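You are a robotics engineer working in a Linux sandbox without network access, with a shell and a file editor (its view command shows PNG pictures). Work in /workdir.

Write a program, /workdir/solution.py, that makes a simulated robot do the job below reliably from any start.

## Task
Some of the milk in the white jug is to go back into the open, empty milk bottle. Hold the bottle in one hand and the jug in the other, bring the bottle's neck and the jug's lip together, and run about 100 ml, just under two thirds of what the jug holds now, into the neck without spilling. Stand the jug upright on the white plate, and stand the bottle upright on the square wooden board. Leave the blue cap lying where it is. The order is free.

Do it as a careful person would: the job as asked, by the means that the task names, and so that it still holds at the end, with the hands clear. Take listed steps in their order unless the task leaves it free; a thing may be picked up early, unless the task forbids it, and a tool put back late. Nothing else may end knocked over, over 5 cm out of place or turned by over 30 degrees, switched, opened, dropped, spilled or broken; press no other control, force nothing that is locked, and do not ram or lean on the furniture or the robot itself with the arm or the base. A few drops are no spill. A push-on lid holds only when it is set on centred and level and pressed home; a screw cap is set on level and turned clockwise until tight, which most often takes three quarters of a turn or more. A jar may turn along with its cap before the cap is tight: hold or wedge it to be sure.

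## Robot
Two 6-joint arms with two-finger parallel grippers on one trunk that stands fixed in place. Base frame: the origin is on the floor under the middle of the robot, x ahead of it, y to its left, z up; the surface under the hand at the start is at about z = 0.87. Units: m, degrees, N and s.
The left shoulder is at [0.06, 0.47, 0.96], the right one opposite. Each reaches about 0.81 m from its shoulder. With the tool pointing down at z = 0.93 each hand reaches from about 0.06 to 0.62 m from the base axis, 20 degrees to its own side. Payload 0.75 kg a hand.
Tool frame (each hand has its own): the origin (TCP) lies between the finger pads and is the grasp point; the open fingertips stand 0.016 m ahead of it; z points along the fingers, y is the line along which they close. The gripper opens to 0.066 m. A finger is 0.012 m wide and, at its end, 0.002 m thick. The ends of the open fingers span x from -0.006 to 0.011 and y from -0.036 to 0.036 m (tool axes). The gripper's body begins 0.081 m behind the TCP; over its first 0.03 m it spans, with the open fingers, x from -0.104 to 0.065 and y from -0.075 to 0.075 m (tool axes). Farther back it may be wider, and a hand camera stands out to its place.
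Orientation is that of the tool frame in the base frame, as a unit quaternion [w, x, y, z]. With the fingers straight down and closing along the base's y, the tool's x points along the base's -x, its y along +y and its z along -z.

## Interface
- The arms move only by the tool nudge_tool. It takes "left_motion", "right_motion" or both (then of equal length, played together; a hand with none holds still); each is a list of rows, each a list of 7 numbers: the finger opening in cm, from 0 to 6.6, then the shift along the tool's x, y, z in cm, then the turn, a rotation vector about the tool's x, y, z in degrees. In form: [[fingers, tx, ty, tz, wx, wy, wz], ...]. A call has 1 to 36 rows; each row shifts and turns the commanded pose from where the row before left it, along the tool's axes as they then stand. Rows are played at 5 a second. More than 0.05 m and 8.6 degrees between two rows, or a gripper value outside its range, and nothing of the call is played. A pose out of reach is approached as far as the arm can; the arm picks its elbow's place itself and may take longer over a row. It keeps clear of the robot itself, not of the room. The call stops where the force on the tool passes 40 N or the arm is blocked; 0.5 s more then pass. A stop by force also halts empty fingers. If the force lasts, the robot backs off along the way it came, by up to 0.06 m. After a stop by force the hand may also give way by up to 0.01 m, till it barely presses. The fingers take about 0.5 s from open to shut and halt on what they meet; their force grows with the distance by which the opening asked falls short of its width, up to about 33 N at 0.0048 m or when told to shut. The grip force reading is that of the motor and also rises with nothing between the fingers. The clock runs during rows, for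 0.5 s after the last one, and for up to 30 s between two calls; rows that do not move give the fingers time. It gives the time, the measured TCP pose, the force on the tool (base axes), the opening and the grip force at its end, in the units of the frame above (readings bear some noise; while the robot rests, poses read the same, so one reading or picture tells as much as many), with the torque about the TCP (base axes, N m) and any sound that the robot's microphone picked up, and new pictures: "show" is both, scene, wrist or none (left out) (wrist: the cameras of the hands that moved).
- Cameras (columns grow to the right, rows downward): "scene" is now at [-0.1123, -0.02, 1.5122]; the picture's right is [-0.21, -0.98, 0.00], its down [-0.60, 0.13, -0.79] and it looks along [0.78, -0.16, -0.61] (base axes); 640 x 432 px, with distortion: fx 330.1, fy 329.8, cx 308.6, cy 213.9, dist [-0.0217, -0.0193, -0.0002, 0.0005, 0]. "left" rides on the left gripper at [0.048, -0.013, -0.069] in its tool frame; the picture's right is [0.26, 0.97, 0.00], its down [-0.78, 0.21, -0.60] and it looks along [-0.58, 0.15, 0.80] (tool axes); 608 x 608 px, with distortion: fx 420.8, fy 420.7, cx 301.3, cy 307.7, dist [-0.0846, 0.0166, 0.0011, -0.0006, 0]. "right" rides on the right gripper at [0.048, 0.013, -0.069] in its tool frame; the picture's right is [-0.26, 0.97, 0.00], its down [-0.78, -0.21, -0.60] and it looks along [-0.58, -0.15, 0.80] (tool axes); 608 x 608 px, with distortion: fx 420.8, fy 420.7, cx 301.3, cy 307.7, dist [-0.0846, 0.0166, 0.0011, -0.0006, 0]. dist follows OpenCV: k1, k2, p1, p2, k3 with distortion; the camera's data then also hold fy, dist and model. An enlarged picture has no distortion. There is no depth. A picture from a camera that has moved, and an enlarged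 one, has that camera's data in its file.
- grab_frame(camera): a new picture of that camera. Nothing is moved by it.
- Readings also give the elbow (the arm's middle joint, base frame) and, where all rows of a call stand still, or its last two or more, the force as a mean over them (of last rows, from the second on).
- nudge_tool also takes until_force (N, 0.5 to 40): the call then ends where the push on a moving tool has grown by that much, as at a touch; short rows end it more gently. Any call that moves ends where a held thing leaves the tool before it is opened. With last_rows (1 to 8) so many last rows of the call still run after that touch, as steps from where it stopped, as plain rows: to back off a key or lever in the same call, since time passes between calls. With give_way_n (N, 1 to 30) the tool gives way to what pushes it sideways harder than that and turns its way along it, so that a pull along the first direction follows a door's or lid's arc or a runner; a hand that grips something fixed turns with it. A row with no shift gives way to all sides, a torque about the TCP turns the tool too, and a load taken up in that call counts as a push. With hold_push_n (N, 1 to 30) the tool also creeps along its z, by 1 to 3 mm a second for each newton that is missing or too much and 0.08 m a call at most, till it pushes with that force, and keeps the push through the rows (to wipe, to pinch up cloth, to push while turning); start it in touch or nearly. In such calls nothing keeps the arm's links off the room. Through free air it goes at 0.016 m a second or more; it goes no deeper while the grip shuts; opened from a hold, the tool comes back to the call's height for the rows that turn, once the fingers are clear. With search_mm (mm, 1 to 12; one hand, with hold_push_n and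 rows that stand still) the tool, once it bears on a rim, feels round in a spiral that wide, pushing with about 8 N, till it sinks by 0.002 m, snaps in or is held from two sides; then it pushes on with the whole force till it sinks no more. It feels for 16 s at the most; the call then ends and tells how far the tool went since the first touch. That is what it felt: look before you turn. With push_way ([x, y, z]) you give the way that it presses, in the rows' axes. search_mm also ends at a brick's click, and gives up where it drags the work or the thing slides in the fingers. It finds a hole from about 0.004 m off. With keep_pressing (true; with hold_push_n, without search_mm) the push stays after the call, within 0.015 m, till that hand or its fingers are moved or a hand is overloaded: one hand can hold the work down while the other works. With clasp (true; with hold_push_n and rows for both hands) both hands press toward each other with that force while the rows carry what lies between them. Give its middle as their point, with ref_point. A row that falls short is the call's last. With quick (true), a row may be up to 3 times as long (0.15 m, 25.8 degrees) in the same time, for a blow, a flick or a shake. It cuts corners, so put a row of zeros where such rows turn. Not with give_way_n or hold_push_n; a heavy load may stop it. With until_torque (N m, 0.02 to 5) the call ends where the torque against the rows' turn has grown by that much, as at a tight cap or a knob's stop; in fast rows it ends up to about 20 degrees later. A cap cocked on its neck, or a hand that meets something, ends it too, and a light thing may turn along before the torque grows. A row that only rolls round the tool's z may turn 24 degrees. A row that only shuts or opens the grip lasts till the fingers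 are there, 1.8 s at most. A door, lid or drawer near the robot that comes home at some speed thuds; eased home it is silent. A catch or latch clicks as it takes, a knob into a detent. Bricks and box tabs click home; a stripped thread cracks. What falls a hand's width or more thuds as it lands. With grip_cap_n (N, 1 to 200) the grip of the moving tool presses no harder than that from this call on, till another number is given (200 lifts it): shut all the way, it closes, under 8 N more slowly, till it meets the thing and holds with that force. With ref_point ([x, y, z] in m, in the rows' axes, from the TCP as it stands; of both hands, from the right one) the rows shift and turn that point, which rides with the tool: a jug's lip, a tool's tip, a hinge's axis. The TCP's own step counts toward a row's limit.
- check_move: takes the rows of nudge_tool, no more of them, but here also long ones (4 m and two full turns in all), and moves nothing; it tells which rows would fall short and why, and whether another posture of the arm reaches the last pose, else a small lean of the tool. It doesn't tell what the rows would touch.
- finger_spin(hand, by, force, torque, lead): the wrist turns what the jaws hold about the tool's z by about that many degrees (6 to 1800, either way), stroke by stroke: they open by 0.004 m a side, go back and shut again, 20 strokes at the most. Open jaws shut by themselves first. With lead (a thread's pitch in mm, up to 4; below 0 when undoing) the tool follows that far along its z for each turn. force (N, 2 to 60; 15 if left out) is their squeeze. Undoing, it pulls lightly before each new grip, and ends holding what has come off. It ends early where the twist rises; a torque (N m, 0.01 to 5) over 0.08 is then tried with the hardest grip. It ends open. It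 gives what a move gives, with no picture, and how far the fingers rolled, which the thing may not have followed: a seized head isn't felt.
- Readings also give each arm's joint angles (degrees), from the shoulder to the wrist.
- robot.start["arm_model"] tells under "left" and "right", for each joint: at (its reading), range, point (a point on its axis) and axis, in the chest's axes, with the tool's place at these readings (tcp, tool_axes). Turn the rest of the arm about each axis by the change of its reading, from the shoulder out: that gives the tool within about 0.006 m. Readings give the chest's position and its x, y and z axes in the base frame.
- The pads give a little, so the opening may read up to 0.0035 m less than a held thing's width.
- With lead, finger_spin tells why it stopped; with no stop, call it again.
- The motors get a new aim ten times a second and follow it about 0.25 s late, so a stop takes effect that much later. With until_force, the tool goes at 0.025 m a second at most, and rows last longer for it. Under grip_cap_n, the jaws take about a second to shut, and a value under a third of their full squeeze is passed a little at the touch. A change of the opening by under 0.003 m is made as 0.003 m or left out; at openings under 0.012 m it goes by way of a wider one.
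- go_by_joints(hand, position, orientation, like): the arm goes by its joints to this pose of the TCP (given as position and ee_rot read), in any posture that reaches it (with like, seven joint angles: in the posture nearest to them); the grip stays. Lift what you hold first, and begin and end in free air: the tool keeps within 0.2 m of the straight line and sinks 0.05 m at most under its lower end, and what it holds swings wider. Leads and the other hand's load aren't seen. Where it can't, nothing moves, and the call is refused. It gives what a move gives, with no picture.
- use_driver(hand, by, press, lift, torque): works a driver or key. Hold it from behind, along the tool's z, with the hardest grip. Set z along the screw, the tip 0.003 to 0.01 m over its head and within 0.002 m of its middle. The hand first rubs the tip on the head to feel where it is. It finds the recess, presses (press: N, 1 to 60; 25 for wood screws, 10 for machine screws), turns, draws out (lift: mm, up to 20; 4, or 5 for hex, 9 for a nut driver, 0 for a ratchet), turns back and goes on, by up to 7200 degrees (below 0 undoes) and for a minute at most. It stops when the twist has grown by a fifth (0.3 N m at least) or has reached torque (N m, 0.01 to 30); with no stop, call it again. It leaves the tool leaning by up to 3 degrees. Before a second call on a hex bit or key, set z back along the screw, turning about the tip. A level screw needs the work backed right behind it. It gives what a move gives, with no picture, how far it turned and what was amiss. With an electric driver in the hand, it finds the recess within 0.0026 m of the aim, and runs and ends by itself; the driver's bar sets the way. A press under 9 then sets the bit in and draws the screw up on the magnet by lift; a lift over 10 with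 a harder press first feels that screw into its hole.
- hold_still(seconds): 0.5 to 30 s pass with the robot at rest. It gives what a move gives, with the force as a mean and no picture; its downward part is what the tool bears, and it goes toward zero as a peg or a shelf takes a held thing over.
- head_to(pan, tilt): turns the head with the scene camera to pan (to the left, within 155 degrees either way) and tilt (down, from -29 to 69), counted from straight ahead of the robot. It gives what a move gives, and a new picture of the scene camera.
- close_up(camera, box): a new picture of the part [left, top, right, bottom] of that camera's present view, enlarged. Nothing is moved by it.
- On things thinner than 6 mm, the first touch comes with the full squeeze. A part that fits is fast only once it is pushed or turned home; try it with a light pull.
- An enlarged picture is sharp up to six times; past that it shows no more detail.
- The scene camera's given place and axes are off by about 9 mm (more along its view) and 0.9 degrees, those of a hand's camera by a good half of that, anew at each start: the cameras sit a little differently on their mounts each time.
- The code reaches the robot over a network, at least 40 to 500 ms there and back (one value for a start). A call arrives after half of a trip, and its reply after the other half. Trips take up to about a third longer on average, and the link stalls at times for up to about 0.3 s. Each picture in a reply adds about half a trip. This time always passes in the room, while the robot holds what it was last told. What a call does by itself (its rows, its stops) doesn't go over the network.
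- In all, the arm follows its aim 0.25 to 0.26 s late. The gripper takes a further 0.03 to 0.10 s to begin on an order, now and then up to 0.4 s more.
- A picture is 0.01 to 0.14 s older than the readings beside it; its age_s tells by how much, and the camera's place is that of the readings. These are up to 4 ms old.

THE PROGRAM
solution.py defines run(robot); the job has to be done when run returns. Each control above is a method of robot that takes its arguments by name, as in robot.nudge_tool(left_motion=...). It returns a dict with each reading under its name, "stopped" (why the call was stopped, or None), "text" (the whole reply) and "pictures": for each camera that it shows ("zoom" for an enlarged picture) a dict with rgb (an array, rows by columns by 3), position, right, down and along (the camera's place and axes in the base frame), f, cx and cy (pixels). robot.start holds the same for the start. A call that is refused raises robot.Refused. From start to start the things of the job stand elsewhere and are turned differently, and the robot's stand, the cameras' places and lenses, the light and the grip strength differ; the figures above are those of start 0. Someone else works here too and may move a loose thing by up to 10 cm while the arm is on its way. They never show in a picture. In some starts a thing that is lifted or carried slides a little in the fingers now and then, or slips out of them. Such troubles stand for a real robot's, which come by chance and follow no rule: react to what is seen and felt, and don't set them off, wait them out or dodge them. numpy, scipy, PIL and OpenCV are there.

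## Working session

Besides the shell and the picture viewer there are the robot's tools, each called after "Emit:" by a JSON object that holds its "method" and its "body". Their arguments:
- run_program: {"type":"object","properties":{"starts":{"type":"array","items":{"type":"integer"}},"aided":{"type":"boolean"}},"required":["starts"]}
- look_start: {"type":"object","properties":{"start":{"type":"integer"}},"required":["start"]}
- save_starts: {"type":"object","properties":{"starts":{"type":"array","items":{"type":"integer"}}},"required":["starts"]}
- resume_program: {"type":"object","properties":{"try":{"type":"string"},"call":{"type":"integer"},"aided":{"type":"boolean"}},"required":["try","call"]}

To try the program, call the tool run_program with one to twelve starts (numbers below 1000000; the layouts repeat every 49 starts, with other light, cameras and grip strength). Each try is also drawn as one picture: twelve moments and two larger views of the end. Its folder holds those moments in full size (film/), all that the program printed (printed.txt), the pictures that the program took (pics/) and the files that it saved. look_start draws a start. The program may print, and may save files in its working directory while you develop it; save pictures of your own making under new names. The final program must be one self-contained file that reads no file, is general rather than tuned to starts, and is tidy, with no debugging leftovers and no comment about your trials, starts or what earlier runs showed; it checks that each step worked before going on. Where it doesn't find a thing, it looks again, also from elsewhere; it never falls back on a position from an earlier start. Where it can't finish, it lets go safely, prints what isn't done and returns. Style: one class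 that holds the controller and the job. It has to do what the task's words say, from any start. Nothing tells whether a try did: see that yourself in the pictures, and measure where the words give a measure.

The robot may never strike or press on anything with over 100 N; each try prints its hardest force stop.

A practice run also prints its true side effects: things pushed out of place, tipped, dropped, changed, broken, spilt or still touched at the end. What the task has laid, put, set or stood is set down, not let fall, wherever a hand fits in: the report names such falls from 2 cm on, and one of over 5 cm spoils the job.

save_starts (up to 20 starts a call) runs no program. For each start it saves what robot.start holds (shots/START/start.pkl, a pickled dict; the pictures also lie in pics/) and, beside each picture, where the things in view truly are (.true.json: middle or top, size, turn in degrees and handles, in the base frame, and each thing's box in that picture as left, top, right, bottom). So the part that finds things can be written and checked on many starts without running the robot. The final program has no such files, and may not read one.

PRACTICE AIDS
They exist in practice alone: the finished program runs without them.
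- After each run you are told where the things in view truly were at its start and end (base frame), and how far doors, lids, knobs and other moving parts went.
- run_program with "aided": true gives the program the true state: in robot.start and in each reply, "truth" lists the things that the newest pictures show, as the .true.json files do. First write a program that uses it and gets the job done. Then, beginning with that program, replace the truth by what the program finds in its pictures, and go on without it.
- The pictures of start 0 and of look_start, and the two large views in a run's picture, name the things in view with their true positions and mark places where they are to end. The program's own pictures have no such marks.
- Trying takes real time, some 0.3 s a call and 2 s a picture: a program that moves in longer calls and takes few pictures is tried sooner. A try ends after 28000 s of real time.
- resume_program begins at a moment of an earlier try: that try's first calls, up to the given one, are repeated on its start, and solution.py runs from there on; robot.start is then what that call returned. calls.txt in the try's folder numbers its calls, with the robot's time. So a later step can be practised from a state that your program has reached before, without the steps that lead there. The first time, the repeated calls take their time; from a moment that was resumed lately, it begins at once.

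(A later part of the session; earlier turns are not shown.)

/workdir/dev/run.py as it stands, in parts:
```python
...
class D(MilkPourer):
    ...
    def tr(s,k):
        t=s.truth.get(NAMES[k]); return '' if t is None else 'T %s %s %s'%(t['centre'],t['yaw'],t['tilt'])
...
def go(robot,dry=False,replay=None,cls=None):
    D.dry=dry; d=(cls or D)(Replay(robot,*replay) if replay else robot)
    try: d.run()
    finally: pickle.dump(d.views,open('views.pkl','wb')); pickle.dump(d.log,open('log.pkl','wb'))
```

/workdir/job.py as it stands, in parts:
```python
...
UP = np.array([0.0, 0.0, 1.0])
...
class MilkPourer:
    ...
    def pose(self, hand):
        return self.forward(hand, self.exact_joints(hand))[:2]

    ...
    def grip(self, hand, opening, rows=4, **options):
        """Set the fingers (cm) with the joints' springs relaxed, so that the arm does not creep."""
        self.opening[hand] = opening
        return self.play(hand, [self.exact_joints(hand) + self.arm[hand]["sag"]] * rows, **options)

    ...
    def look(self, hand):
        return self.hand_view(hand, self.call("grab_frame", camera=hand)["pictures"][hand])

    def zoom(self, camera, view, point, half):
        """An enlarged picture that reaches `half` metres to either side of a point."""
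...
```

```bash
cd /workdir; sed -n 800,1180p job.py
```

```text
        return p + error[6:], R @ arm["axes"], np.vstack([np.cross(axes, p - np.array(points)).T, axes.T])

    def inverse(self, hand, p, R, q):
        """Joint angles near q for this pose, and how far (m) they fall short of it."""
        low, high = self.arm[hand]["range"].T + [[4], [-4]]
        low[2] = 13                                         # the elbow stays bent
        weight = np.array([1, 1, 1, 0.2, 0.2, 0.2])
        q = np.array(q, float)
        for _ in range(40):
            at, axes, J = self.forward(hand, q)
            error, J = weight * np.r_[p - at, rotvec(R @ axes.T)], weight[:, None] * J
            if np.linalg.norm(error) < 1e-4:
                break
            for _ in range(2):
                step = np.degrees(np.linalg.solve(J.T @ J + 1e-4 * np.eye(6), J.T @ error))
                J = J * np.where(step > 0, q < high, q > low)
            q = np.clip(q + step * min(1, 20 / np.abs(step).max()), low, high)
        return q, np.linalg.norm(error)

    def posture(self, hand, p, R, near):
        q, short = self.inverse(hand, p, R, near)
        if short > 0.004:
            raise RuntimeError("the %s hand cannot reach %s" % (hand, np.round(p, 2)))
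        return q

    def reaches(self, hand, poses, q, about=(0, 0, 0)):
        for p, R in poses:
            path = self.straight(hand, q, p, R, 0.06, 15, about)
            if path is None:
                return False
            q = path[-1]
        return True

    def azimuth(self, hand, p):
        return yaw_of(p - self.arm[hand]["point"][0])

    def range(self, hand, p):
        return np.linalg.norm((p - self.arm[hand]["point"][0])[..., :2], axis=-1)

    # -------------------------------------------------------------------- motion

    def call(self, control, **arguments):
        reply = getattr(self.robot, control)(**arguments)
        if "left_position" in reply:
            self.state = reply
        return reply

    def play(self, hand, aims, **options):
        """Command these joint angles one after the other; tells why the arm stopped, if it did."""
        arm, rows = self.arm[hand], []
        p, R, _ = self.forward(hand, arm["aim"], as_read=True)
        for aim in aims:
            p1, R1, _ = self.forward(hand, aim, as_read=True)
            step = np.r_[100 * R.T @ (p1 - p), np.degrees(rotvec(R.T @ R1))]
            parts = int(max(np.linalg.norm(step[:3]) / 4.8, np.linalg.norm(step[3:]) / 8.4)) + 1
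            for k in range(parts):
                shift = matrix(np.radians(step[3:]) * k / parts).T @ step[:3]
                rows.append([self.opening[hand], *map(float, np.r_[shift, step[3:]] / parts)])
            p, R = p1, R1
        arm["aim"] = aims[-1]
        for first in range(0, len(rows), 36):
            reply = self.call("nudge_tool", **{hand + "_motion": rows[first:first + 36]}, **options)
            if reply["stopped"]:
                arm.update(aim=self.joints(hand), way=np.zeros(6))
                return reply["stopped"]
        return None

    def follow(self, hand, path):
        """Drive through joint angles, leading each joint by what its friction and its load take away."""
        arm, start = self.arm[hand], self.exact_joints(hand)
        anchor, way, aims = start, np.zeros(6), []
        for q in path:
            moves = np.abs(q - anchor) > 0.07
            way, anchor = np.where(moves, np.sign(q - anchor), way), np.where(moves, q, anchor)
            aims.append(q + arm["sag"] + arm["band"] * way)
        stopped = self.play(hand, aims)
        if not stopped:
            error = np.clip(path[-1] - self.exact_joints(hand), -1, 1) * np.abs(way) * [0.7, 1, 0.7, 0.5, 0.5, 0.5]
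            share = 0.5 * ((way * arm["way"] < 0) & (np.abs(path[-1] - start).max() < 6))
            arm["band"] = np.clip(arm["band"] + share * error * way, 0.3 * DEAD_BAND, 2 * DEAD_BAND)
            arm["sag"] = np.clip(arm["sag"] + (1 - share) * error, -3, 3)
            arm["way"] = np.where(way != 0, way, arm["way"])
        return stopped

    def exact_joints(self, hand):
        """The joint readings, refined by the finer reading of the tool's place."""
        q = self.joints(hand)
        p, _, J = self.forward(hand, q, as_read=True)
        J = J[:3]
        return q + np.degrees(J.T @ np.linalg.solve(J @ J.T + 1e-3 * np.eye(3), self.state[hand + "_position"] - p))

    def straight(self, hand, q, p, R, step=0.03, angle=7, about=(0, 0, 0)):
        """Joint angles that take the tool's point `about` along a line to the pose; None if out of reach."""
        p0, R0, _ = self.forward(hand, q)
        spin, a, b = rotvec(R0.T @ R), p0 + R0 @ about, p + R @ about
        count = int(max(np.linalg.norm(p - p0) / step, np.degrees(np.linalg.norm(spin)) / angle)) + 1
        path = []
        for t in np.arange(1, count + 1) / count:
            Q = R0 @ matrix(spin * t)
            q, short = self.inverse(hand, a + (b - a) * t - Q @ about, Q, q)
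            if short > 0.004:
                return None
            path.append(q)
        return path

    def go(self, hand, p, R, within=None, **pace):
        """Move in a straight line, and correct what is left over `within`."""
        for _ in range(4):
            path = self.straight(hand, self.exact_joints(hand), p, R, **pace)
            if path is None:
                raise RuntimeError("the %s hand cannot reach %s" % (hand, np.round(p, 2)))
            stopped = self.follow(hand, path)
            if stopped:
                raise RuntimeError("the %s hand was stopped: %s" % (hand, stopped))
            if within is None or np.linalg.norm(self.pose(hand)[0] - p) < within:
                return

    def swing(self, hand, goal):
        """Move by the joints, through free air."""
        q = self.exact_joints(hand)
        count = int(np.abs((goal - q) * [2.5, 2.5, 2, 1, 1, 1]).max() / 7) + 1
        stopped = self.follow(hand, list(np.linspace(q, goal, count + 1)[1:]))
        if stopped:
            raise RuntimeError("the %s hand was stopped: %s" % (hand, stopped))

    def grip(self, hand, opening, rows=4, **options):
        """Set the fingers (cm) with the joints' springs relaxed, so that the arm does not creep."""
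        self.opening[hand] = opening
        return self.play(hand, [self.exact_joints(hand) + self.arm[hand]["sag"]] * rows, **options)

    # ------------------------------------------------------------------- cameras

    @staticmethod
    def view(picture):
        axes = np.column_stack([picture["right"], picture["down"], picture["along"]])
        u, _, vt = np.linalg.svd(axes)
        return dict(picture, eye=np.array(picture["position"], float), axes=u @ vt,
                    log=np.log(picture["rgb"].astype(np.float32) + 6))

    def hand_view(self, hand, picture):
        """A hand camera's picture with its calibrated place, and with the fingers masked."""
        (p, R), (eye, axes) = self.pose(hand), self.mount[hand]
        view = dict(self.view(picture), eye=p + R @ eye, axes=R @ axes)
        view["hidden"] = np.zeros(view["log"].shape[:2], np.uint8)
        half = self.state[hand + "_width"] / 2
        for side in (-1, 1):
            corners = np.array([(0.009, half + 0.003, 0.016), (0.009, half, 0.016), (-0.002, half, 0.016),
                                (0.015, half + 0.015, -0.015), (-0.012, half + 0.003, -0.015)]) * [1, side, 1]
            uv = self.project(view, p + corners @ R.T)
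            uv[3:] += 9 * (uv[3:] - uv[[0, 2]])
            cv2.fillConvexPoly(view["hidden"], cv2.convexHull(np.clip(uv, -9000, 9000).astype(np.int32)), 1)
        view["hidden"] = cv2.dilate(view["hidden"], np.ones((9, 9), np.uint8))
        return view

    def look(self, hand):
        return self.hand_view(hand, self.call("grab_frame", camera=hand)["pictures"][hand])

    def zoom(self, camera, view, point, half):
        """An enlarged picture that reaches `half` metres to either side of a point."""
        rows, columns = view["log"].shape[:2]
        size = np.array([columns, rows])
        reach = np.minimum(half * view["f"] / np.linalg.norm(point - view["eye"]) * size / columns, size / 2)
        middle = np.clip(self.project(view, point), reach, size - reach)
        box = [int(round(x)) for x in (*(middle - reach), *(middle + reach))]
        picture = self.call("close_up", camera=camera, box=box)["pictures"]["zoom"]
        return dict(self.view(picture), eye=view["eye"], axes=view["axes"])

    @staticmethod
    def project(view, points):
        d = (np.asarray(points) - view["eye"]) @ view["axes"]
        x, y = (d[..., k] / np.maximum(d[..., 2], 1e-3) for k in (0, 1))
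        if view.get("dist") is not None:
            k1, k2, p1, p2 = view["dist"][:4]
            r2 = np.minimum(x * x + y * y, 1.8)
            s = 1 + k1 * r2 + k2 * r2 ** 2
            x, y = x * s + 2 * p1 * x * y + p2 * (r2 + 2 * x * x), y * s + p1 * (r2 + 2 * y * y) + 2 * p2 * x * y
        return np.stack([view["cx"] + view["f"] * x, view["cy"] + view.get("fy", view["f"]) * y], -1)

    @staticmethod
    def sample(image, pixels):
        flat = pixels.astype(np.float32).reshape(-1, 2)
        block = np.resize(flat, (len(flat) // 1024 + 1, 1024, 2))
        values = cv2.remap(image, block, None, cv2.INTER_LINEAR, borderMode=cv2.BORDER_REPLICATE)
        return values.reshape(-1, *image.shape[2:])[:len(flat)].reshape(pixels.shape[:-1] + image.shape[2:])

    def calibrate_camera(self, hand, picture):
        """Where the camera truly sits on the hand, from where it sees the open fingertips."""
        (p, R), view = self.pose(hand), self.view(picture)
        view.update(eye=R.T @ (view["eye"] - p), axes=R.T @ view["axes"])
        half, edges = self.state[hand + "_width"] / 2, []
        for side in (-1, 1):
            for a, b, count in (((0.0129, half + 0.0105, -0.005), (0.0089, half + 0.0031, 0.0135), 14),
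                                ((0.0072, half, 0.015), (0.0004, half, 0.015), 10),
                                ((-0.0015, half + 0.0001, 0.0135), (-0.0117, half + 0.0029, -0.015), 14)):
                ends = np.array([a, b]) * [1, side, 1]
                edges.append(line(*ends[::side], count))
        P, T = joined(edges)
        outward = 0.0015 * unit(np.cross(P - view["eye"], T))
        bright = cv2.GaussianBlur(view["log"].max(2), (0, 0), 2)
        bright = np.minimum(bright, np.percentile(bright, 70) - 0.4)
        rng, best, spread = np.random.default_rng(0), np.zeros(3), np.eye(3) * 0.005 ** 2
        for _ in range(8):
            shifts = np.vstack([best, rng.multivariate_normal(best, spread, 4000)])
            out, inside = (self.sample(bright, self.project(view, P + k * outward - shifts[:, None])) for k in (1, -1))
            merit = np.tanh((out - inside) / 0.4).mean(1) - 0.002 * ((shifts / 0.004) ** 2).sum(1)
            elite = shifts[np.argsort(-merit)[:40]]
            best, spread = elite[0], np.cov(elite.T) + 0.1 * spread
        view["eye"] = view["eye"] + best
        at, axes, _ = self.fit(view, lambda eye: (P, T), np.zeros(3), np.eye(3), 0.004, 0.3, pivot=view["eye"], reach=15)
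        return axes.T @ (view["eye"] - at), axes.T @ view["axes"]

    # ------------------------------------------------------------ outline fitting

    def edge_table(self, view, P, T, reach):
        """The edges that cross each point of an outline within `reach` pixels: where they lie and what they are worth."""
        uv = self.project(view, P)
        along = unit(self.project(view, P + 1e-4 * T) - uv)
        across = np.c_[along[:, 1], -along[:, 0]]
        offsets = np.arange(-reach, reach + 1e-6, 0.5)
        grid = uv[:, None] + offsets[:, None] * across[:, None]
        shades = np.mean([self.sample(view["log"], grid + k * along[:, None]) for k in range(-3, 4)], 0)
        strength = 2 * np.linalg.norm(gaussian_filter1d(shades, 2, axis=1, order=1, mode="nearest"), axis=2)
        seen = self.in_sight(view, grid)
        before, middle, after = strength[:, :-2], strength[:, 1:-1], strength[:, 2:]
        places = offsets[1:-1] + 0.25 * (before - after) / np.minimum(before - 2 * middle + after, -1e-9)
        worth = ((middle >= before) & (middle > after) & seen[:, 1:-1]) * (middle / (middle + 0.03)) ** 2
        return uv, across, places, worth, seen[:, len(offsets) // 2]

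    def align(self, view, model, reach, rng, x):
        """Move the parameters x, each of unit spread, till model(x, x_seen) lies on the picture's edges."""
        count = len(x)
        while True:
            x0, blur = x, max(1.0, reach / 20)
            P, T = model(x0, x0)
            uv, across, places, worth, seen = self.edge_table(view, P, T, reach)
            if seen.sum() < 20:
                return x, 0.0
            J = 1e3 * np.column_stack([((self.project(view, model(x0 + 1e-3 * e, x0)[0]) - uv) * across).sum(1)
                                       for e in np.eye(count)])
            rows, step = np.arange(len(P)), np.zeros(count)
            if reach > 3:
                spread = np.linalg.inv(np.eye(count) + J[seen].T @ J[seen] / seen.sum() / (reach / 3) ** 2)
                for width in blur * np.geomspace(2, 1, 7):
                    merit = gaussian_filter1d(maximum_filter1d(worth, int(2 * width) | 1), width, mode="constant")
                    merit[:, [0, -1]] = 0
                    steps = step + rng.standard_normal((1200, count)) @ np.linalg.cholesky(spread).T
                    steps[0] = step
                    cells = np.clip(np.rint((steps @ J.T + reach) * 2 - 1), 0, worth.shape[1] - 1).astype(int)
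                    total = merit[rows, cells].sum(1) - 0.3 * ((steps + x0) ** 2).sum(1)
                    elite = steps[np.argsort(-total)[:30]]
                    step, spread = elite[:6].mean(0), np.cov(elite.T) + 0.1 * spread
            for _ in range(6):
                weights = worth / (1 + ((places - (J @ step)[:, None]) / blur) ** 2) ** 2
                nearest = weights.argmax(1)
                w = weights[rows, nearest]
                pull = J.T @ (w * np.where(w > 0, places[rows, nearest], 0)) / blur ** 2
                step = np.linalg.solve(J.T @ (J * w[:, None]) / blur ** 2 + np.eye(count), pull - x0)
            x = x0 + step
            if reach <= 3:
                return x, w[seen].mean()
            reach = 3 if reach < 9 else round(reach / 2.5)

    def fit(self, view, outline, p, R, shift, lean, spin=0.0, pivot=None, reach=40, tries=1, good=1.0):
        """The pose near (p, R) at which a thing's outline lies on the picture's edges, and how well (0 to 1).

        shift (m), lean (degrees, about the pivot) and spin (about its own axis) say how far off (p, R) may be.
        """
        pivot = p if pivot is None else pivot
        spread = np.r_[np.ones(3) * shift, np.radians([lean, lean, lean, spin])]
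        shapes = {}

        def place(x):
            Q = matrix((x * spread)[3:6])
            return pivot + Q @ (p - pivot) + (x * spread)[:3], Q @ R @ matrix(UP * x[6] * spread[6])

        def model(x, x_seen):
            if x_seen.tobytes() not in shapes:
                at, axes = place(x_seen)
                shapes[x_seen.tobytes()] = outline(axes.T @ (view["eye"] - at))
            (P, T), (at, axes) = shapes[x_seen.tobytes()], place(x)
            return at + P @ axes.T, T @ axes.T

        rng, best = np.random.default_rng(0), (-np.inf, None, 0.0)
        for attempt in range(tries):
            x, score = self.align(view, model, round(reach), rng, rng.standard_normal(7) * (0.7 if attempt else 0))
            best = max(best, (score - 0.002 * x @ x, x, score), key=lambda entry: entry[0])
            if best[0] > good:
                break
        return (*place(best[1]), best[2])

    def seek(self, view, outline, p, R, span, lean, spin=0.0, good=0.55):
        """Like fit, but from the likeliest places within `span` metres of p as well."""
        ray = unit(p - view["eye"])
        right = unit(np.cross(view["axes"][:, 1], ray))
        steps = np.linspace(-span, span, 2 * int(span / 0.0025) + 1)
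        shifts = np.stack(np.meshgrid(steps, steps, np.linspace(-0.6, 0.6, 5) * span), -1).reshape(-1, 3)
        places = p + shifts @ [right, np.cross(ray, right), ray]
        P, T = (part[::2] @ R.T for part in outline(R.T @ (view["eye"] - p)))
        merit = self.edge_merit(view, self.edge_tensor(view, p), places[:, None] + P, T)[0].mean(1)
        merit *= 1 - 0.1 * (shifts ** 2).sum(1) / span ** 2
        best = p, R, 0.0
        for _ in range(6):
            start = places[merit.argmax()]
            merit[np.linalg.norm(np.cross(places - start, ray), axis=1) < 0.007] = 0
            found = self.fit(view, outline, start, R, 0.002 + span / 12, lean, spin, start + P.mean(0), 20 + 700 * span, 2, good)
            best = max(best, found, key=lambda entry: entry[2])
            if best[2] > good:
                break
        return best

    @staticmethod
    def body_outline(eye):
        """The edges of the jug's body as seen from `eye`; the origin is the middle of the rim."""
        toward, distance = np.arctan2(eye[1], eye[0]), np.hypot(eye[0], eye[1])
        angles, parts = np.linspace(0, 2 * np.pi, 72, endpoint=False), []
        outward = distance * np.cos(angles - toward) - JUG_RADIUS
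        outer, inner = 1.5 * eye[2] + 1.2 * outward > 0, 1.5 * eye[2] - 1.2 * outward > 0
        clear = (outward > 0) | (eye[2] > 0.004)
        parts.append(arc(JUG_RADIUS, -0.0012, angles[(outer | (outward > 0)) & clear]))
        parts.append(arc(JUG_RADIUS - 0.0015, 0, angles[(outer | inner) & clear]))
        parts.append(arc(JUG_RADIUS - 0.003, -0.0012, angles[inner & (eye[2] > 0.004)]))
        if distance > 1.1 * JUG_RADIUS:
            half = np.arccos(JUG_RADIUS / distance)
            parts.append(arc(0.0471, -0.129, toward + np.linspace(0.3 - half, half - 0.3, 30)))
            for side in (-half, half):
                out = heading(np.degrees(toward + side))
                parts.append(line(0.0499 * out - 0.007 * UP, 0.0484 * out - 0.117 * UP, 25))
        return joined(parts)

    @staticmethod
    def handle_outline(eye):
        """The edges of the jug's handle, which lies along x, as far as the body does not cover them."""
        corners, parts = np.insert(JUG_HANDLE, 1, 0, axis=1), []
        lengths = np.r_[0, np.cumsum(np.linalg.norm(np.diff(corners, axis=0), axis=1))]
        stations = np.linspace(0.008, lengths[-1] - 0.008, 24)
        behind, middle, ahead = (np.column_stack([np.interp(stations + d, lengths, c) for c in corners.T])
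                                 for d in (-0.004, 0, 0.004))
        along = unit(ahead - behind)
        for side in (-1, 1):
            edge = middle + side * BAR_RADIUS * unit(np.cross(along, eye - middle))
            sight = edge + np.linspace(0, 0.2, 40)[:, None, None] * unit(eye - edge)
            covered = (np.hypot(sight[..., 0], sight[..., 1]) < JUG_RADIUS + 0.002) & (np.abs(sight[..., 2] + 0.065) < 0.067)
            seen = ~covered.any(0) & (np.abs((along * unit(eye - middle)).sum(1)) < 0.85)
            parts.append((edge[seen], along[seen]))
        return joined(parts)

    def jug_outline(self, eye):
        return joined([self.body_outline(eye), self.handle_outline(eye)])

    @staticmethod
    def plate_outline(eye):
        return arc(PLATE_RADIUS, 0, np.linspace(0, 2 * np.pi, 100, endpoint=False))

    @staticmethod
    def board_outline(eye):
        """The board's upper face, whose middle is the origin, and the lower edges that face the eye."""
        parts = []
        for yaw in range(0, 360, 90):
            middle, along = BOARD_SIDE / 2 * heading(yaw), 0.07 * heading(yaw + 90)
            for drop in (0, BOARD_HEIGHT)[:1 + int(heading(yaw) @ eye > 0.15)]:
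                parts.append(line(middle - along - drop * UP, middle + along - drop * UP, 18))
        return joined(parts)

    @staticmethod
    def neck_outline(eye):
        """The bottle's mouth, which is the origin, and the sides of the neck below it."""
        toward, half = yaw_of(eye), np.degrees(np.arccos(min(NECK_RADIUS / np.hypot(eye[0], eye[1]), 1)))
        sides = [NECK_RADIUS * heading(toward + side) for side in (-half, half)]
        return joined([arc(NECK_RADIUS, 0, np.linspace(0, 2 * np.pi, 64, endpoint=False))]
                      + [line(s - 0.002 * UP, s - 0.012 * UP, 6) for s in sides])

    def tilted_outline(self, eye):
        """The jug's edges with the dry side of its floor, as far as that shows through the mouth."""
        P, T = arc(JUG_FLOOR, -JUG_DEPTH, np.radians(np.linspace(-60, 60, 40)))
        in_mouth = P + (eye - P) * JUG_DEPTH / max(eye[2] + JUG_DEPTH, 1e-6)
        seen = (np.hypot(in_mouth[:, 0], in_mouth[:, 1]) < JUG_BORE - 0.002) & (eye[2] > 0)
        return joined([self.body_outline(eye), (P[seen], T[seen])])


def run(robot):
    MilkPourer(robot).run()
```

```bash
cd /workdir; cat dev/run.py; cat dev/sum.py; cat dev/bench.py; cat dev/util.py; cat dev/mont.py; ls runs | tail -20
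```

```text
import sys; sys.path.insert(0,'/workdir'); sys.path.insert(0,'/workdir/dev')
from util import draw
import pickle, numpy as np, cv2, traceback
import job; from job import *
np.set_printoptions(precision=4,suppress=True,linewidth=200)
job.PATIENCE=3
NAMES=dict(jug='plastic water jug',bottle='milk bottle',plate='side plate',board='veneered panel')
class D(MilkPourer):
    "debug: trace.txt gets everything, stdout only what the job prints"
    quiet=True; dry=False
    def __init__(s,robot):
        s.n=0; s.truth={}; s.f=open('trace.txt','w'); s.k=0; s.see(robot.start); s.views=[]; s.log=[robot.start]
        super().__init__(robot); s.quiet=False
    def t(s,*a): print('%3d %5.1f'%(s.n,s.state['time']),*a,file=s.f,flush=True)
    def see(s,r):
        for t in r.get('truth',[]) or []: s.truth[t['name']]=t
    def tr(s,k):
        t=s.truth.get(NAMES[k]); return '' if t is None else 'T %s %s %s'%(t['centre'],t['yaw'],t['tilt'])
    def call(s,c,**k):
        r=super().call(c,**k); s.n+=1; s.see(r); s.log.append(r)
        for l in r.get('text','').split('\n'):
            if 'out of reach' in l or 'sound' in l or 'clear of' in l: s.t('   !',l[:200]); print('   !',s.n,l[:120])
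        if r.get('stopped'): s.t('   ! STOP',r['stopped']); print('   ! STOP',s.n,r['stopped'][:150])
        if c=='nudge_tool':
            h='left' if 'left_motion' in k else 'right'; s.t('    mv',h[0],len(k[h+'_motion']),np.round(s.pose(h)[0],4),np.round(s.joints(h)).astype(int),'w',r[h+'_width'],'F',r[h+'_wrist_force'])
        return r
    def fit(s,v,o,p,R,*a,**k):
        out=super().fit(v,o,p,R,*a,**k)
        if not s.quiet:
            name=o.__name__.replace('_outline',''); P=out[0]+o(out[1].T@(v['eye']-out[0]))[0]@out[1].T; who=sys._getframe(1).f_code.co_name
            im=draw(v,P); cv2.putText(im,'%d %s %.2f'%(s.n,name,out[2]),(5,22),0,0.7,(255,255,0),2); cv2.imwrite('f%03d_%03d_%s.jpg'%(s.k,s.n,name),im[...,::-1],[1,80])
            s.views.append((s.k,s.n,name,who,dict({k:x for k,x in v.items() if k not in('log','rgb','hidden')},**({'mask':cv2.imencode('.png',v['hidden'])[1]} if 'hidden' in v else {})),p,R,a,k,out,s.state['left_width'],s.state['right_width']))
            s.t('  fit%d'%s.k,who,name,'%.2f'%out[2],out[0],'d',np.round(1000*(out[0]-p),1),'tilt %.1f yaw %.0f'%(tilt_of(out[1]),yaw_of(out[1][:,0])),s.tr(dict(neck='bottle',body='jug',tilted='jug').get(name,name))); s.k+=1
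        return out
    def colour_share(s,v,t,P):
        o=super().colour_share(v,t,P)
        if len(P)==1: s.t('  colour',t,o)
        return o
    def learn(s,t,p,R):
        m=s.seen[t]-p; o=super().learn(t,p,R); e=s.arm[HAND_FOR[t]]['error']; s.t('  learn',t,'miss',np.round(1000*m),'%.1f'%tilt_of(R),'-> ',np.round(1000*(s.seen[t]-o[0])),np.round(e[:6],1),np.round(1000*e[6:])); return o
    def milk_edge(s,v,p,R):
        e=super().milk_edge(v,p,R); s.t('  edge %.1f sharp %.3f V %.1f'%(1000*e[0],e[1],s.volume(e[0],tilt_of(R)))); return e
    def track_lip(s,w):
        r=super().track_lip(w); s.t('  lip',r,np.round(1000*turn(UP,-POUR_YAW)@(s.lowest(*s.held('right'))-s.held('left')[0]),1),'tilt %.1f'%tilt_of(s.held('right')[1])); return r
    def run_out(s,a,b):
        s.t('run_out',a,b)
        if s.dry:
            for short,spare,widths in ((8,0.006,(0.005,)),(5,0.002,(0.003,0.006))):
                s.lip_over_neck(a-short,spare,step=0.005,angle=1.5); s.track_lip(widths)
            s.lip_over_neck(60,0.008,step=0.005,angle=2); print('full %.0f'%s.full); s.full+=100; return
        return super().run_out(a,b)
for name in 'put_back lift_bottle withdraw take_jug turn_jug jug_aside stand_jug take_bottle stand_bottle pour gauge find give_up'.split():
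    def wrapf(name):
        def f(s,*a):
            s.t(name,*[x for x in a if isinstance(x,str)])
            try: return getattr(MilkPourer,name)(s,*a)
            except RuntimeError as e: s.t('  EXC',name,e); raise
        return f
    setattr(D,name,wrapf(name))
class Replay:
    "answers the first calls from a recorded try, the later ones from the robot"
    def __init__(s,robot,run,n):
        s.robot=robot; s.log=pickle.load(open('/workdir/runs/%s/log.pkl'%run,'rb'))[:n+1]; s.start=s.log.pop(0); s.Refused=robot.Refused
    def __getattr__(s,c): return lambda **k: s.log.pop(0) if s.log else getattr(s.robot,c)(**k)
def go(robot,dry=False,replay=None,cls=None):
    D.dry=dry; d=(cls or D)(Replay(robot,*replay) if replay else robot)
    try: d.run()
    finally: pickle.dump(d.views,open('views.pkl','wb')); pickle.dump(d.log,open('log.pkl','wb'))
"compact digest of debug traces: sum.py RUNPREFIX"
import sys,glob,re,collections
for d in sorted(glob.glob('/workdir/runs/%s*'%sys.argv[1])):
    L=open(d+'/trace.txt').read().split('\n'); best=collections.OrderedDict()
    for l in L:
        m=re.match(r'\s*(\d+)\s+\S+\s+fit\d+ (\S+) (\S+) (\S+) \[.*?\] d \[(.*?)\]',l)
        if m:
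            k=(int(m[1]),m[2],m[3]); sc=float(m[4]); dd=sum(float(x)**2 for x in m[5].split())**.5
            if k not in best or sc>best[k][0]: best[k]=(sc,dd)
    low=collections.defaultdict(list)
    for (n,who,name),(sc,dd) in best.items(): low[who[:9]+':'+name].append(sc)
    print(d.split('/')[-1],' '.join('%s %.2f'%(k,min(v)) for k,v in low.items() if not k.startswith('with')))
    print('   learn',' '.join(re.sub(r'\s+','',x) for x in re.findall(r'learn \S+ miss (\[.*?\] \S+)','\n'.join(L))).replace('.]',']').replace('.',','))
    print('   watch d',[round(dd) for (n,who,name),(sc,dd) in best.items() if who=='watch_jug'],'lip d',[round(dd) for (n,who,name),(sc,dd) in best.items() if who=='track_lip'][:4],'Fmax',max(sum(float(x)**2 for x in m.split(','))**.5 for m in re.findall(r' F \[(.*?)\]','\n'.join(L)))//1)
"offline benchmark of job.fit on recorded views"
import sys; sys.path.insert(0,'/workdir'); sys.path.insert(0,'/workdir/dev')
import pickle,glob,os,time,numpy as np,cv2
from PIL import Image
from util import draw,sheet,over
from job import *
np.set_printoptions(precision=4,suppress=True,linewidth=200)
c=MilkPourer.__new__(MilkPourer)
def picture(run,n):
    m=sum(l.split()[3] in('grab_frame','close_up','head_to') for l in open(run+'/calls.txt').readlines()[:n] if len(l.split())>3)
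    f=sorted(glob.glob(run+'/pics/*.png'))[2+m]; return np.array(Image.open(f).convert('RGB')),f.split('_')[-1][:-4]
def load(run,pick=lambda e:True):
    "yields dict per recorded fit"
    run='/workdir/runs/'+run if '/' not in run else run
    for k,n,name,who,v,p,R,a,kw,out,*w in pickle.load(open(run+'/views.pkl','rb')):
        e=dict(run=run.split('/')[-1],k=k,n=n,name=name,who=who,p=p,R=R,a=a,kw=kw,out=out)
        if not pick(e): continue
        rgb,cam=picture(run,n); v=dict(v,rgb=rgb,log=np.log(rgb.astype(np.float32)+6))
        if 'mask' in v: v['hidden']=cv2.imdecode(v['mask'],0)
        e.update(v=v,cam=cam,o=getattr(c,name+'_outline')); yield e
def old(run):
    run='/workdir/runs/'+run; log=pickle.load(open(run+'/log.pkl','rb')); S=pickle.load(open('/workdir/dev/state.pkl','rb'))
    for n,name,v,P,p,R,a,kw,out in pickle.load(open(run+'/fits.pkl','rb')):
        cam,pic=list(log[n]['pictures'].items())[0]; v=dict(v,rgb=pic['rgb'],log=np.log(pic['rgb'].astype(np.float32)+6))
        if cam!='zoom':
            c.state=[r for r in log[:n+1] if 'left_position' in r][-1]; hp,hR=c.pose(cam); c.mount={cam:(hR.T@(v['eye']-hp),hR.T@v['axes'])}; v=c.hand_view(cam,pic)
        yield dict(run=run.split('/')[-1],k=n,n=n,name=name,who='',p=p,R=R,a=a,kw=kw,out=out,v=v,cam=cam,o=getattr(c,name+'_outline'))
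if __name__=='__main__':
    B=[e for e in old('016_start32') if e['out'][2]>0.44 and e['n'] not in (34,32)]+[e for e in old('020_start32') if e['n'] in (6,14,26)]
    for e in load('022_start0',lambda e:e['k'] in (44,46,3)): B.append(e)
    for e in B:
        v=e['v']; d=np.linalg.norm(e['out'][0]-v['eye']); z=e['cam']=='zoom'
        e['sig']=(0.008,2,2,50) if z else (0.01,3,2,100) if d>0.15 else (0.005,2,1.5,70)
    pickle.dump(B if 0 else [{k:x for k,x in e.items() if k!='o'} for e in B],open('/workdir/dev/bench.pkl','wb')); print(len(B))
import sys; sys.path.insert(0,'/workdir'); sys.path.insert(0,'/workdir/dev')
import pickle, json, time, glob, numpy as np, cv2
from PIL import Image
from core import *
np.set_printoptions(precision=4,suppress=True,linewidth=200)
def draw(v,P,img=None,col=(0,255,0)):
    img=v['rgb'].copy() if img is None else img
    if 'hidden' in v and img is not None: img[cv2.morphologyEx(v['hidden'],cv2.MORPH_GRADIENT,np.ones((2,2)))>0]=(0,0,255)
    for u in Core.project(v,P).reshape(-1,2):
        if np.abs(u).max()<5000: cv2.circle(img,tuple(int(round(a*8)) for a in u),7,col,-1,cv2.LINE_AA,3)
    return img
def over(v,o,p,R,**k): return draw(v,p+o(R.T@(v['eye']-p))[0]@R.T,**k)
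def sheet(ims,cols,sc=1,out='/workdir/dev/v.png'):
    ims=[cv2.resize(i,None,fx=sc,fy=sc,interpolation=cv2.INTER_AREA) for i in ims]; h=max(i.shape[0] for i in ims); w=max(i.shape[1] for i in ims)
    M=np.zeros((h*((len(ims)+cols-1)//cols),w*cols,3),np.uint8)
    for k,i in enumerate(ims): M[k//cols*h:k//cols*h+i.shape[0],k%cols*w:k%cols*w+i.shape[1]]=i
    Image.fromarray(M).save(out)
def truth(s): return {t['name']:t for t in json.load(open(f'/workdir/shots/{s%49}/pics/000_scene.true.json'))['things']}
def jugpose(J): R=turn(UP,J['yaw'])@turn([0,1,0],-J['tilt']); return np.array(J['centre'])+R@[-0.0184,0,0.065],R
def plot(x,ys,w=400,h=260,title='',grid=5):
    im=np.full((h,w,3),255,np.uint8); ys=np.atleast_2d(ys); lo,hi=ys.min(),ys.max()+1e-9
    X=lambda a:((np.asarray(a)-x[0])/(x[-1]-x[0])*(w-1))
    for g in np.arange(np.ceil(x[0]/grid)*grid,x[-1],grid):
        cv2.line(im,(int(X(g)),0),(int(X(g)),h),(220,220,220)); 
        if round(g/grid)%2==0: cv2.putText(im,'%g'%g,(int(X(g))-8,h-3),0,0.35,(0,0,0))
    for y,col in zip(ys,[(220,0,0),(0,150,0),(0,0,220),(0,0,0),(200,0,200)]*9):
        cv2.polylines(im,[np.c_[X(x),(h-15)-(y-lo)/(hi-lo)*(h-30)].round().astype(np.int32)],False,col,1,cv2.LINE_AA)
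    cv2.putText(im,'%s  %.2f..%.2f'%(title,lo,hi),(3,12),0,0.45,(0,0,0)); return im
import sys
from PIL import Image, ImageDraw
# usage: mont.py out cols scale files...
out,cols,sc=sys.argv[1],int(sys.argv[2]),float(sys.argv[3]); fs=sys.argv[4:]
ims=[Image.open(f).convert('RGB') for f in fs]
ims=[i.resize((int(i.width*sc),int(i.height*sc)),Image.LANCZOS) for i in ims]
w=max(i.width for i in ims);h=max(i.height for i in ims)
M=Image.new('RGB',(w*cols,h*((len(ims)+cols-1)//cols)))
for k,(i,f) in enumerate(zip(ims,fs)):
    ImageDraw.Draw(i).text((3,3),f.split('/')[-1],fill='yellow')
    M.paste(i,((k%cols)*w,(k//cols)*h))
M.save(out)
021_start32
022_start0
023_start0
024_start0
025_start0
025_start17
025_start21
025_start47
025_start5
025_start9
026_start21
026_start31
026_start47
026_start5
026_start9
027_start12
027_start28
027_start44
027_start47
027_start9
```

```bash
cd /workdir; ls runs/027_start9/film runs/027_start47/film; tail -32 runs/027_start9/trace.txt | cut -c1-170 | head -5; grep -n "withdraw" runs/027_start9/trace.txt; python dev/mont.py dev/v.png 2 0.8 runs/027_start9/film/06*.* runs/027_start9/film/07*.* runs/027_start9/film/08*.* runs/027_start47/film/11*.*
```

```text
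runs/027_start47/film:
00_0s.png
01_4s.png
02_12s.png
03_29s.png
04_46s.png
05_66s.png
06_86s.png
07_103s.png
08_135s.png
09_150s.png
10_167s.png
11_176s.png

runs/027_start9/film:
00_0s.png
01_3s.png
02_21s.png
03_44s.png
04_67s.png
05_91s.png
06_108s.png
07_122s.png
08_144s.png
09_153s.png
10_159s.png
11_167s.png
149 158.3 jug_aside
149 158.3 put_back left
149 158.3 withdraw left
149 158.3 put_back right
149 158.3 withdraw right
43: 22  22.4 withdraw right
141: 93 110.4 withdraw left
164:111 131.5 withdraw right
186:131 149.5 withdraw left
188:131 149.5 withdraw right
212:149 158.3 withdraw left
214:149 158.3 withdraw right
239:167 167.1 withdraw left
241:167 167.1 withdraw right
```

View /workdir/dev/v.png

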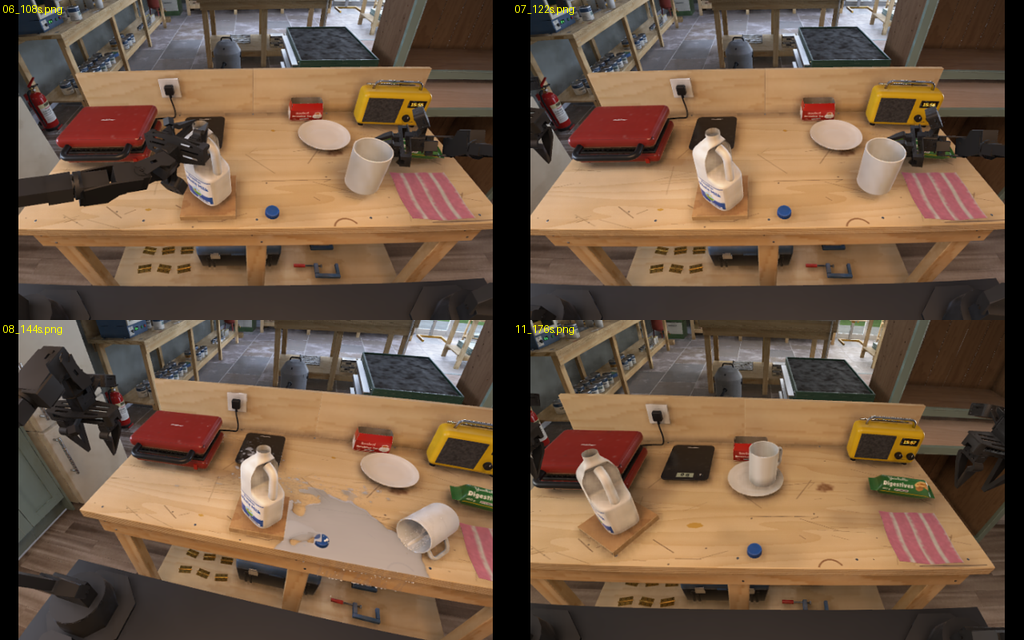

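```bash
cd /workdir; sed -n 148,172p runs/027_start9/trace.txt | cut -c1-190; grep -n "withdraw" runs/027_start47/trace.txt | head; sed -n 104,118p runs/027_start9/calls.txt | cut -c1-150
```

```text
 99 122.1   colour bottle [0.9984]
 99 122.1 find board
101 122.1   fit47 find board 0.49 [0.4212 0.1211 0.8869] d [-2.3  0.2 -0.7] tilt 0.2 yaw 1 T [0.43, 0.116, 0.879] 91.0 0
101 122.1   colour board [0.5505]
101 122.1 stand_jug
102 122.1   fit48 watch_jug body 0.67 [ 0.4171 -0.3237  1.0633] d [-2.6  4.4  1.4] tilt 2.2 yaw -19 T [0.442, -0.338, 0.999] -24.0 2
103 126.6     mv r 15 [ 0.7719 -0.3546  0.9863] [  0  52  51  81  39 -93] w 0.0072 F [-27.6, -0.1, -0.3]
104 126.6   fit49 watch_jug body 0.63 [ 0.7251 -0.2968  1.0321] d [ 1.4 -4.4 -0.9] tilt 0.9 yaw -50 T [0.741, -0.318, 0.967] -56.0 1
104 126.6 find plate
106 126.6   fit50 find plate 0.85 [ 0.7243 -0.2917  0.8883] d [ 6.2 -3.3 -0.2] tilt 0.3 yaw 161 T [0.731, -0.298, 0.88] -3.0 0
106 126.6   colour plate [0.7447]
107 128.2     mv r 2 [ 0.7736 -0.3488  0.9706] [  1  54  51  85  38 -97] w 0.0072 F [-3.5, 0.3, 2.4]
108 129.0     mv r 1 [ 0.7716 -0.35    0.9671] [  1  54  52  86  38 -98] w 0.0072 F [30.5, 2.2, -10.5]
109 129.8     mv r 1 [ 0.7701 -0.3495  0.9732] [  1  53  53  86  38 -98] w 0.0072 F [24.9, 0.4, -8.2]
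110 129.8   fit51 watch_jug body 0.63 [ 0.7229 -0.2916  1.0187] d [0.3 0.2 0.3] tilt 0.2 yaw -50 T [0.739, -0.313, 0.954] -56.0 0
111 131.5     mv r 4 [ 0.7721 -0.3503  0.9603] [   1   54   53   90   38 -102] w 0.0072 F [2.3, -0.2, 5.1]
111 131.5 withdraw right
112 132.9     mv r 4 [ 0.7731 -0.3504  0.9635] [   1   54   53   90   38 -102] w 0.0322 F [0.8, -0.7, -3.8]
113 134.5     mv r 5 [ 0.7329 -0.3842  0.9791] [  -3   44   70   97   42 -112] w 0.0322 F [25.3, 1.1, -7.7]
114 136.5     mv r 7 [ 0.7185 -0.3946  1.1746] [ -4  33  50  64  47 -68] w 0.0322 F [-2.4, 1.0, -10.1]
115 140.9     mv r 19 [ 0.2852 -0.4594  1.1643] [  0 -22  92   0 109   0] w 0.0659 F [9.4, 0.9, 9.1]
115 140.9 find jug
117 140.9   fit52 find body 0.08 [ 0.702  -0.2708  0.9987] d [ 1.9 14.7 -5.8] tilt 0.3 yaw 161 T [0.439, -0.361, 0.909] -139.0 89
118 140.9   fit53 find body 0.08 [ 0.4081 -0.3297  1.0022] d [-3.9  2.3  2.2] tilt 0.6 yaw 148 T [0.439, -0.361, 0.909] -139.0 89
119 140.9   fit54 find body 0.14 [ 0.3374 -0.2513  0.9932] d [ 5.4 -3.3 -6.8] tilt 2.9 yaw 151 T [0.439, -0.361, 0.909] -139.0 89
43: 22  30.9 withdraw right
146: 94 138.4 withdraw left
169:112 163.3 withdraw right
104 126.7 s close_up
105 126.9 s grab_frame
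106 127.1 s close_up
107 128.2 s nudge_tool
108 129.0 s nudge_tool
109 129.8 s nudge_tool
110 129.9 s close_up
111 131.5 s nudge_tool
112 132.9 s nudge_tool
113 134.5 s nudge_tool
114 136.5 s nudge_tool
115 140.9 s nudge_tool
116 140.9 s grab_frame
117 141.1 s close_up
118 141.6 s close_up
```

```bash
cd /workdir; cat > solution.py <<'E'
import sys; sys.path.insert(0,'/workdir/dev')
from run import *
class X(D):
    def call(s,c,**k):
        r=super().call(c,**k)
        if c=='nudge_tool' and s.n>=112 and not getattr(s,'busy',0):
            s.busy=1; s.snap(); s.busy=0
        return r
    def snap(s):
        n=s.n
        v=s.zoom('scene',s.scene,s.seen['plate']+0.07*UP,0.16); cv2.imwrite('z%03d.png'%n,v['rgb'][...,::-1])
        v=s.look('right'); cv2.imwrite('r%03d.png'%n,v['rgb'][...,::-1]); print(n,s.tr('jug'),s.pose('right')[0])
    def withdraw(s,h):
        if s.n<111: return super().withdraw(h)
        s.snap(); s.hold.pop(h); s.grip(h,3.2,grip_cap_n=200); p,R=s.pose(h)
        for b in (0.02,0.04,0.055): s.go(h,p-b*R[:,2],R,step=0.012)
        raise SystemExit
def run(robot):
    try: go(robot,dry=True,replay=('027_start9',111),cls=X)
    except SystemExit: pass
E
```

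```text
(no output)
```

Emit:
{"method": "resume_program", "body": {"try": "027_start9", "call": 111, "aided": true}}

```text
start 9: the program ran to its end; ended at 146 s after 14 calls; force stops 0; side effects: none; picture: runs/028_start9/film.png
truly, at the start (base frame, m): milk bottle middle [0.517, -0.153, 0.991], turned -164.0 degrees; plastic water jug middle [0.398, -0.332, 0.935], turned 116.0 degrees; side plate middle [0.731, -0.298, 0.88], turned -3.0 degrees; veneered panel middle [0.43, 0.116, 0.879], turned 91.0 degrees; dish cloth middle [0.432, -0.568, 0.871], its own corners [[0.526, -0.667, 0.871], [0.532, -0.479, 0.871], [0.344, -0.472, 0.871], [0.338, -0.66, 0.871]], 100% lying open; sandwich press switch middle [0.579, 0.39, 0.898], turned to -7.0 degrees (shut -7.0, open 7.0); packet of digestives middle [0.619, -0.58, 0.903], turned -100.0 degrees; sandwich press plate middle [0.693, 0.5, 0.963], turned to -0.0 degrees (shut 0.0, open 100.0)
truly, at the end (base frame, m): milk bottle middle [0.424, 0.112, 1.009], turned -131.0 degrees; plastic water jug middle [0.742, -0.313, 0.941], turned -56.0 degrees; side plate middle [0.731, -0.298, 0.88], turned -3.0 degrees; veneered panel middle [0.43, 0.116, 0.879], turned 91.0 degrees; radio middle [0.832, -0.581, 0.966], turned -95.0 degrees; tea box middle [0.884, -0.25, 0.909], turned -90.0 degrees; packet of digestives middle [0.619, -0.58, 0.903], turned -100.0 degrees; radio volume knob middle [0.776, -0.628, 0.926], turned to 0.0 degrees (shut 0.0, open 270.0); radio tuning knob middle [0.772, -0.675, 0.926], turned to 0.0 degrees (shut 0.0, open 270.0); dish cloth middle [0.432, -0.568, 0.871], its own corners [[0.526, -0.667, 0.871], [0.532, -0.479, 0.871], [0.344, -0.472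, 0.871], [0.338, -0.66, 0.871]], 100% lying open; sandwich press switch middle [0.579, 0.39, 0.898], turned to -7.0 degrees (shut -7.0, open 7.0); sandwich press plate middle [0.693, 0.5, 0.963], turned to -0.0 degrees (shut 0.0, open 100.0)
truly, parts that move: sandwich press switch turns from -7 (shut) to 7 (open) degrees: -7 at the start, -7 to -7 on the way, -7 at the end; sandwich press plate turns from 0 (shut) to 100 (open) degrees: -0 at the start, -0 to -0 on the way, -0 at the end; radio volume knob turns from 0 (shut) to 270 (open) degrees: 0 at the start, 0 to 0 on the way, 0 at the end; radio tuning knob turns from 0 (shut) to 270 (open) degrees: 0 at the start, 0 to 0 on the way, 0 at the end; kitchen scale tare button slides from 0 (shut) to 2 (open) mm: -0 at the start, -0 to -0 on the way, -0 at the end
full 176
Poured 103 of 276 ml.
The bottle stands 9 mm from the middle of the board.
111 T [0.742, -0.314, 0.942] -56.0 1 [ 0.7721 -0.3503  0.9603]
114 T [0.742, -0.313, 0.941] -56.0 0 [ 0.7724 -0.3507  0.9597]
117 T [0.742, -0.313, 0.941] -56.0 0 [ 0.7578 -0.3629  0.9743]
120 T [0.742, -0.313, 0.941] -56.0 0 [ 0.7431 -0.3766  0.9672]
123 T [0.742, -0.313, 0.941] -56.0 0 [ 0.7312 -0.3835  0.9739]
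```

```bash
cd /workdir; R=runs/028_start9; ls $R/*.png | tr '\n' ' '; python - <<'E'
import cv2,glob,numpy as np
R='/workdir/runs/028_start9/'
a=[cv2.resize(cv2.imread(f),(400,270)) for f in sorted(glob.glob(R+'z*.png'))[:5]]
b=[cv2.resize(cv2.imread(f),(400,400)) for f in sorted(glob.glob(R+'r*.png'))[:5]]
M=np.vstack([np.hstack([a[i] for i in (0,1,2,4)]),np.hstack([b[i] for i in (0,1,2,4)])]); cv2.imwrite('/workdir/dev/v.png',M)
E
```

```text
runs/028_start9/film.png runs/028_start9/r111.png runs/028_start9/r114.png runs/028_start9/r117.png runs/028_start9/r120.png runs/028_start9/r123.png runs/028_start9/z111.png runs/028_start9/z114.png runs/028_start9/z117.png runs/028_start9/z120.png runs/028_start9/z123.png 
```

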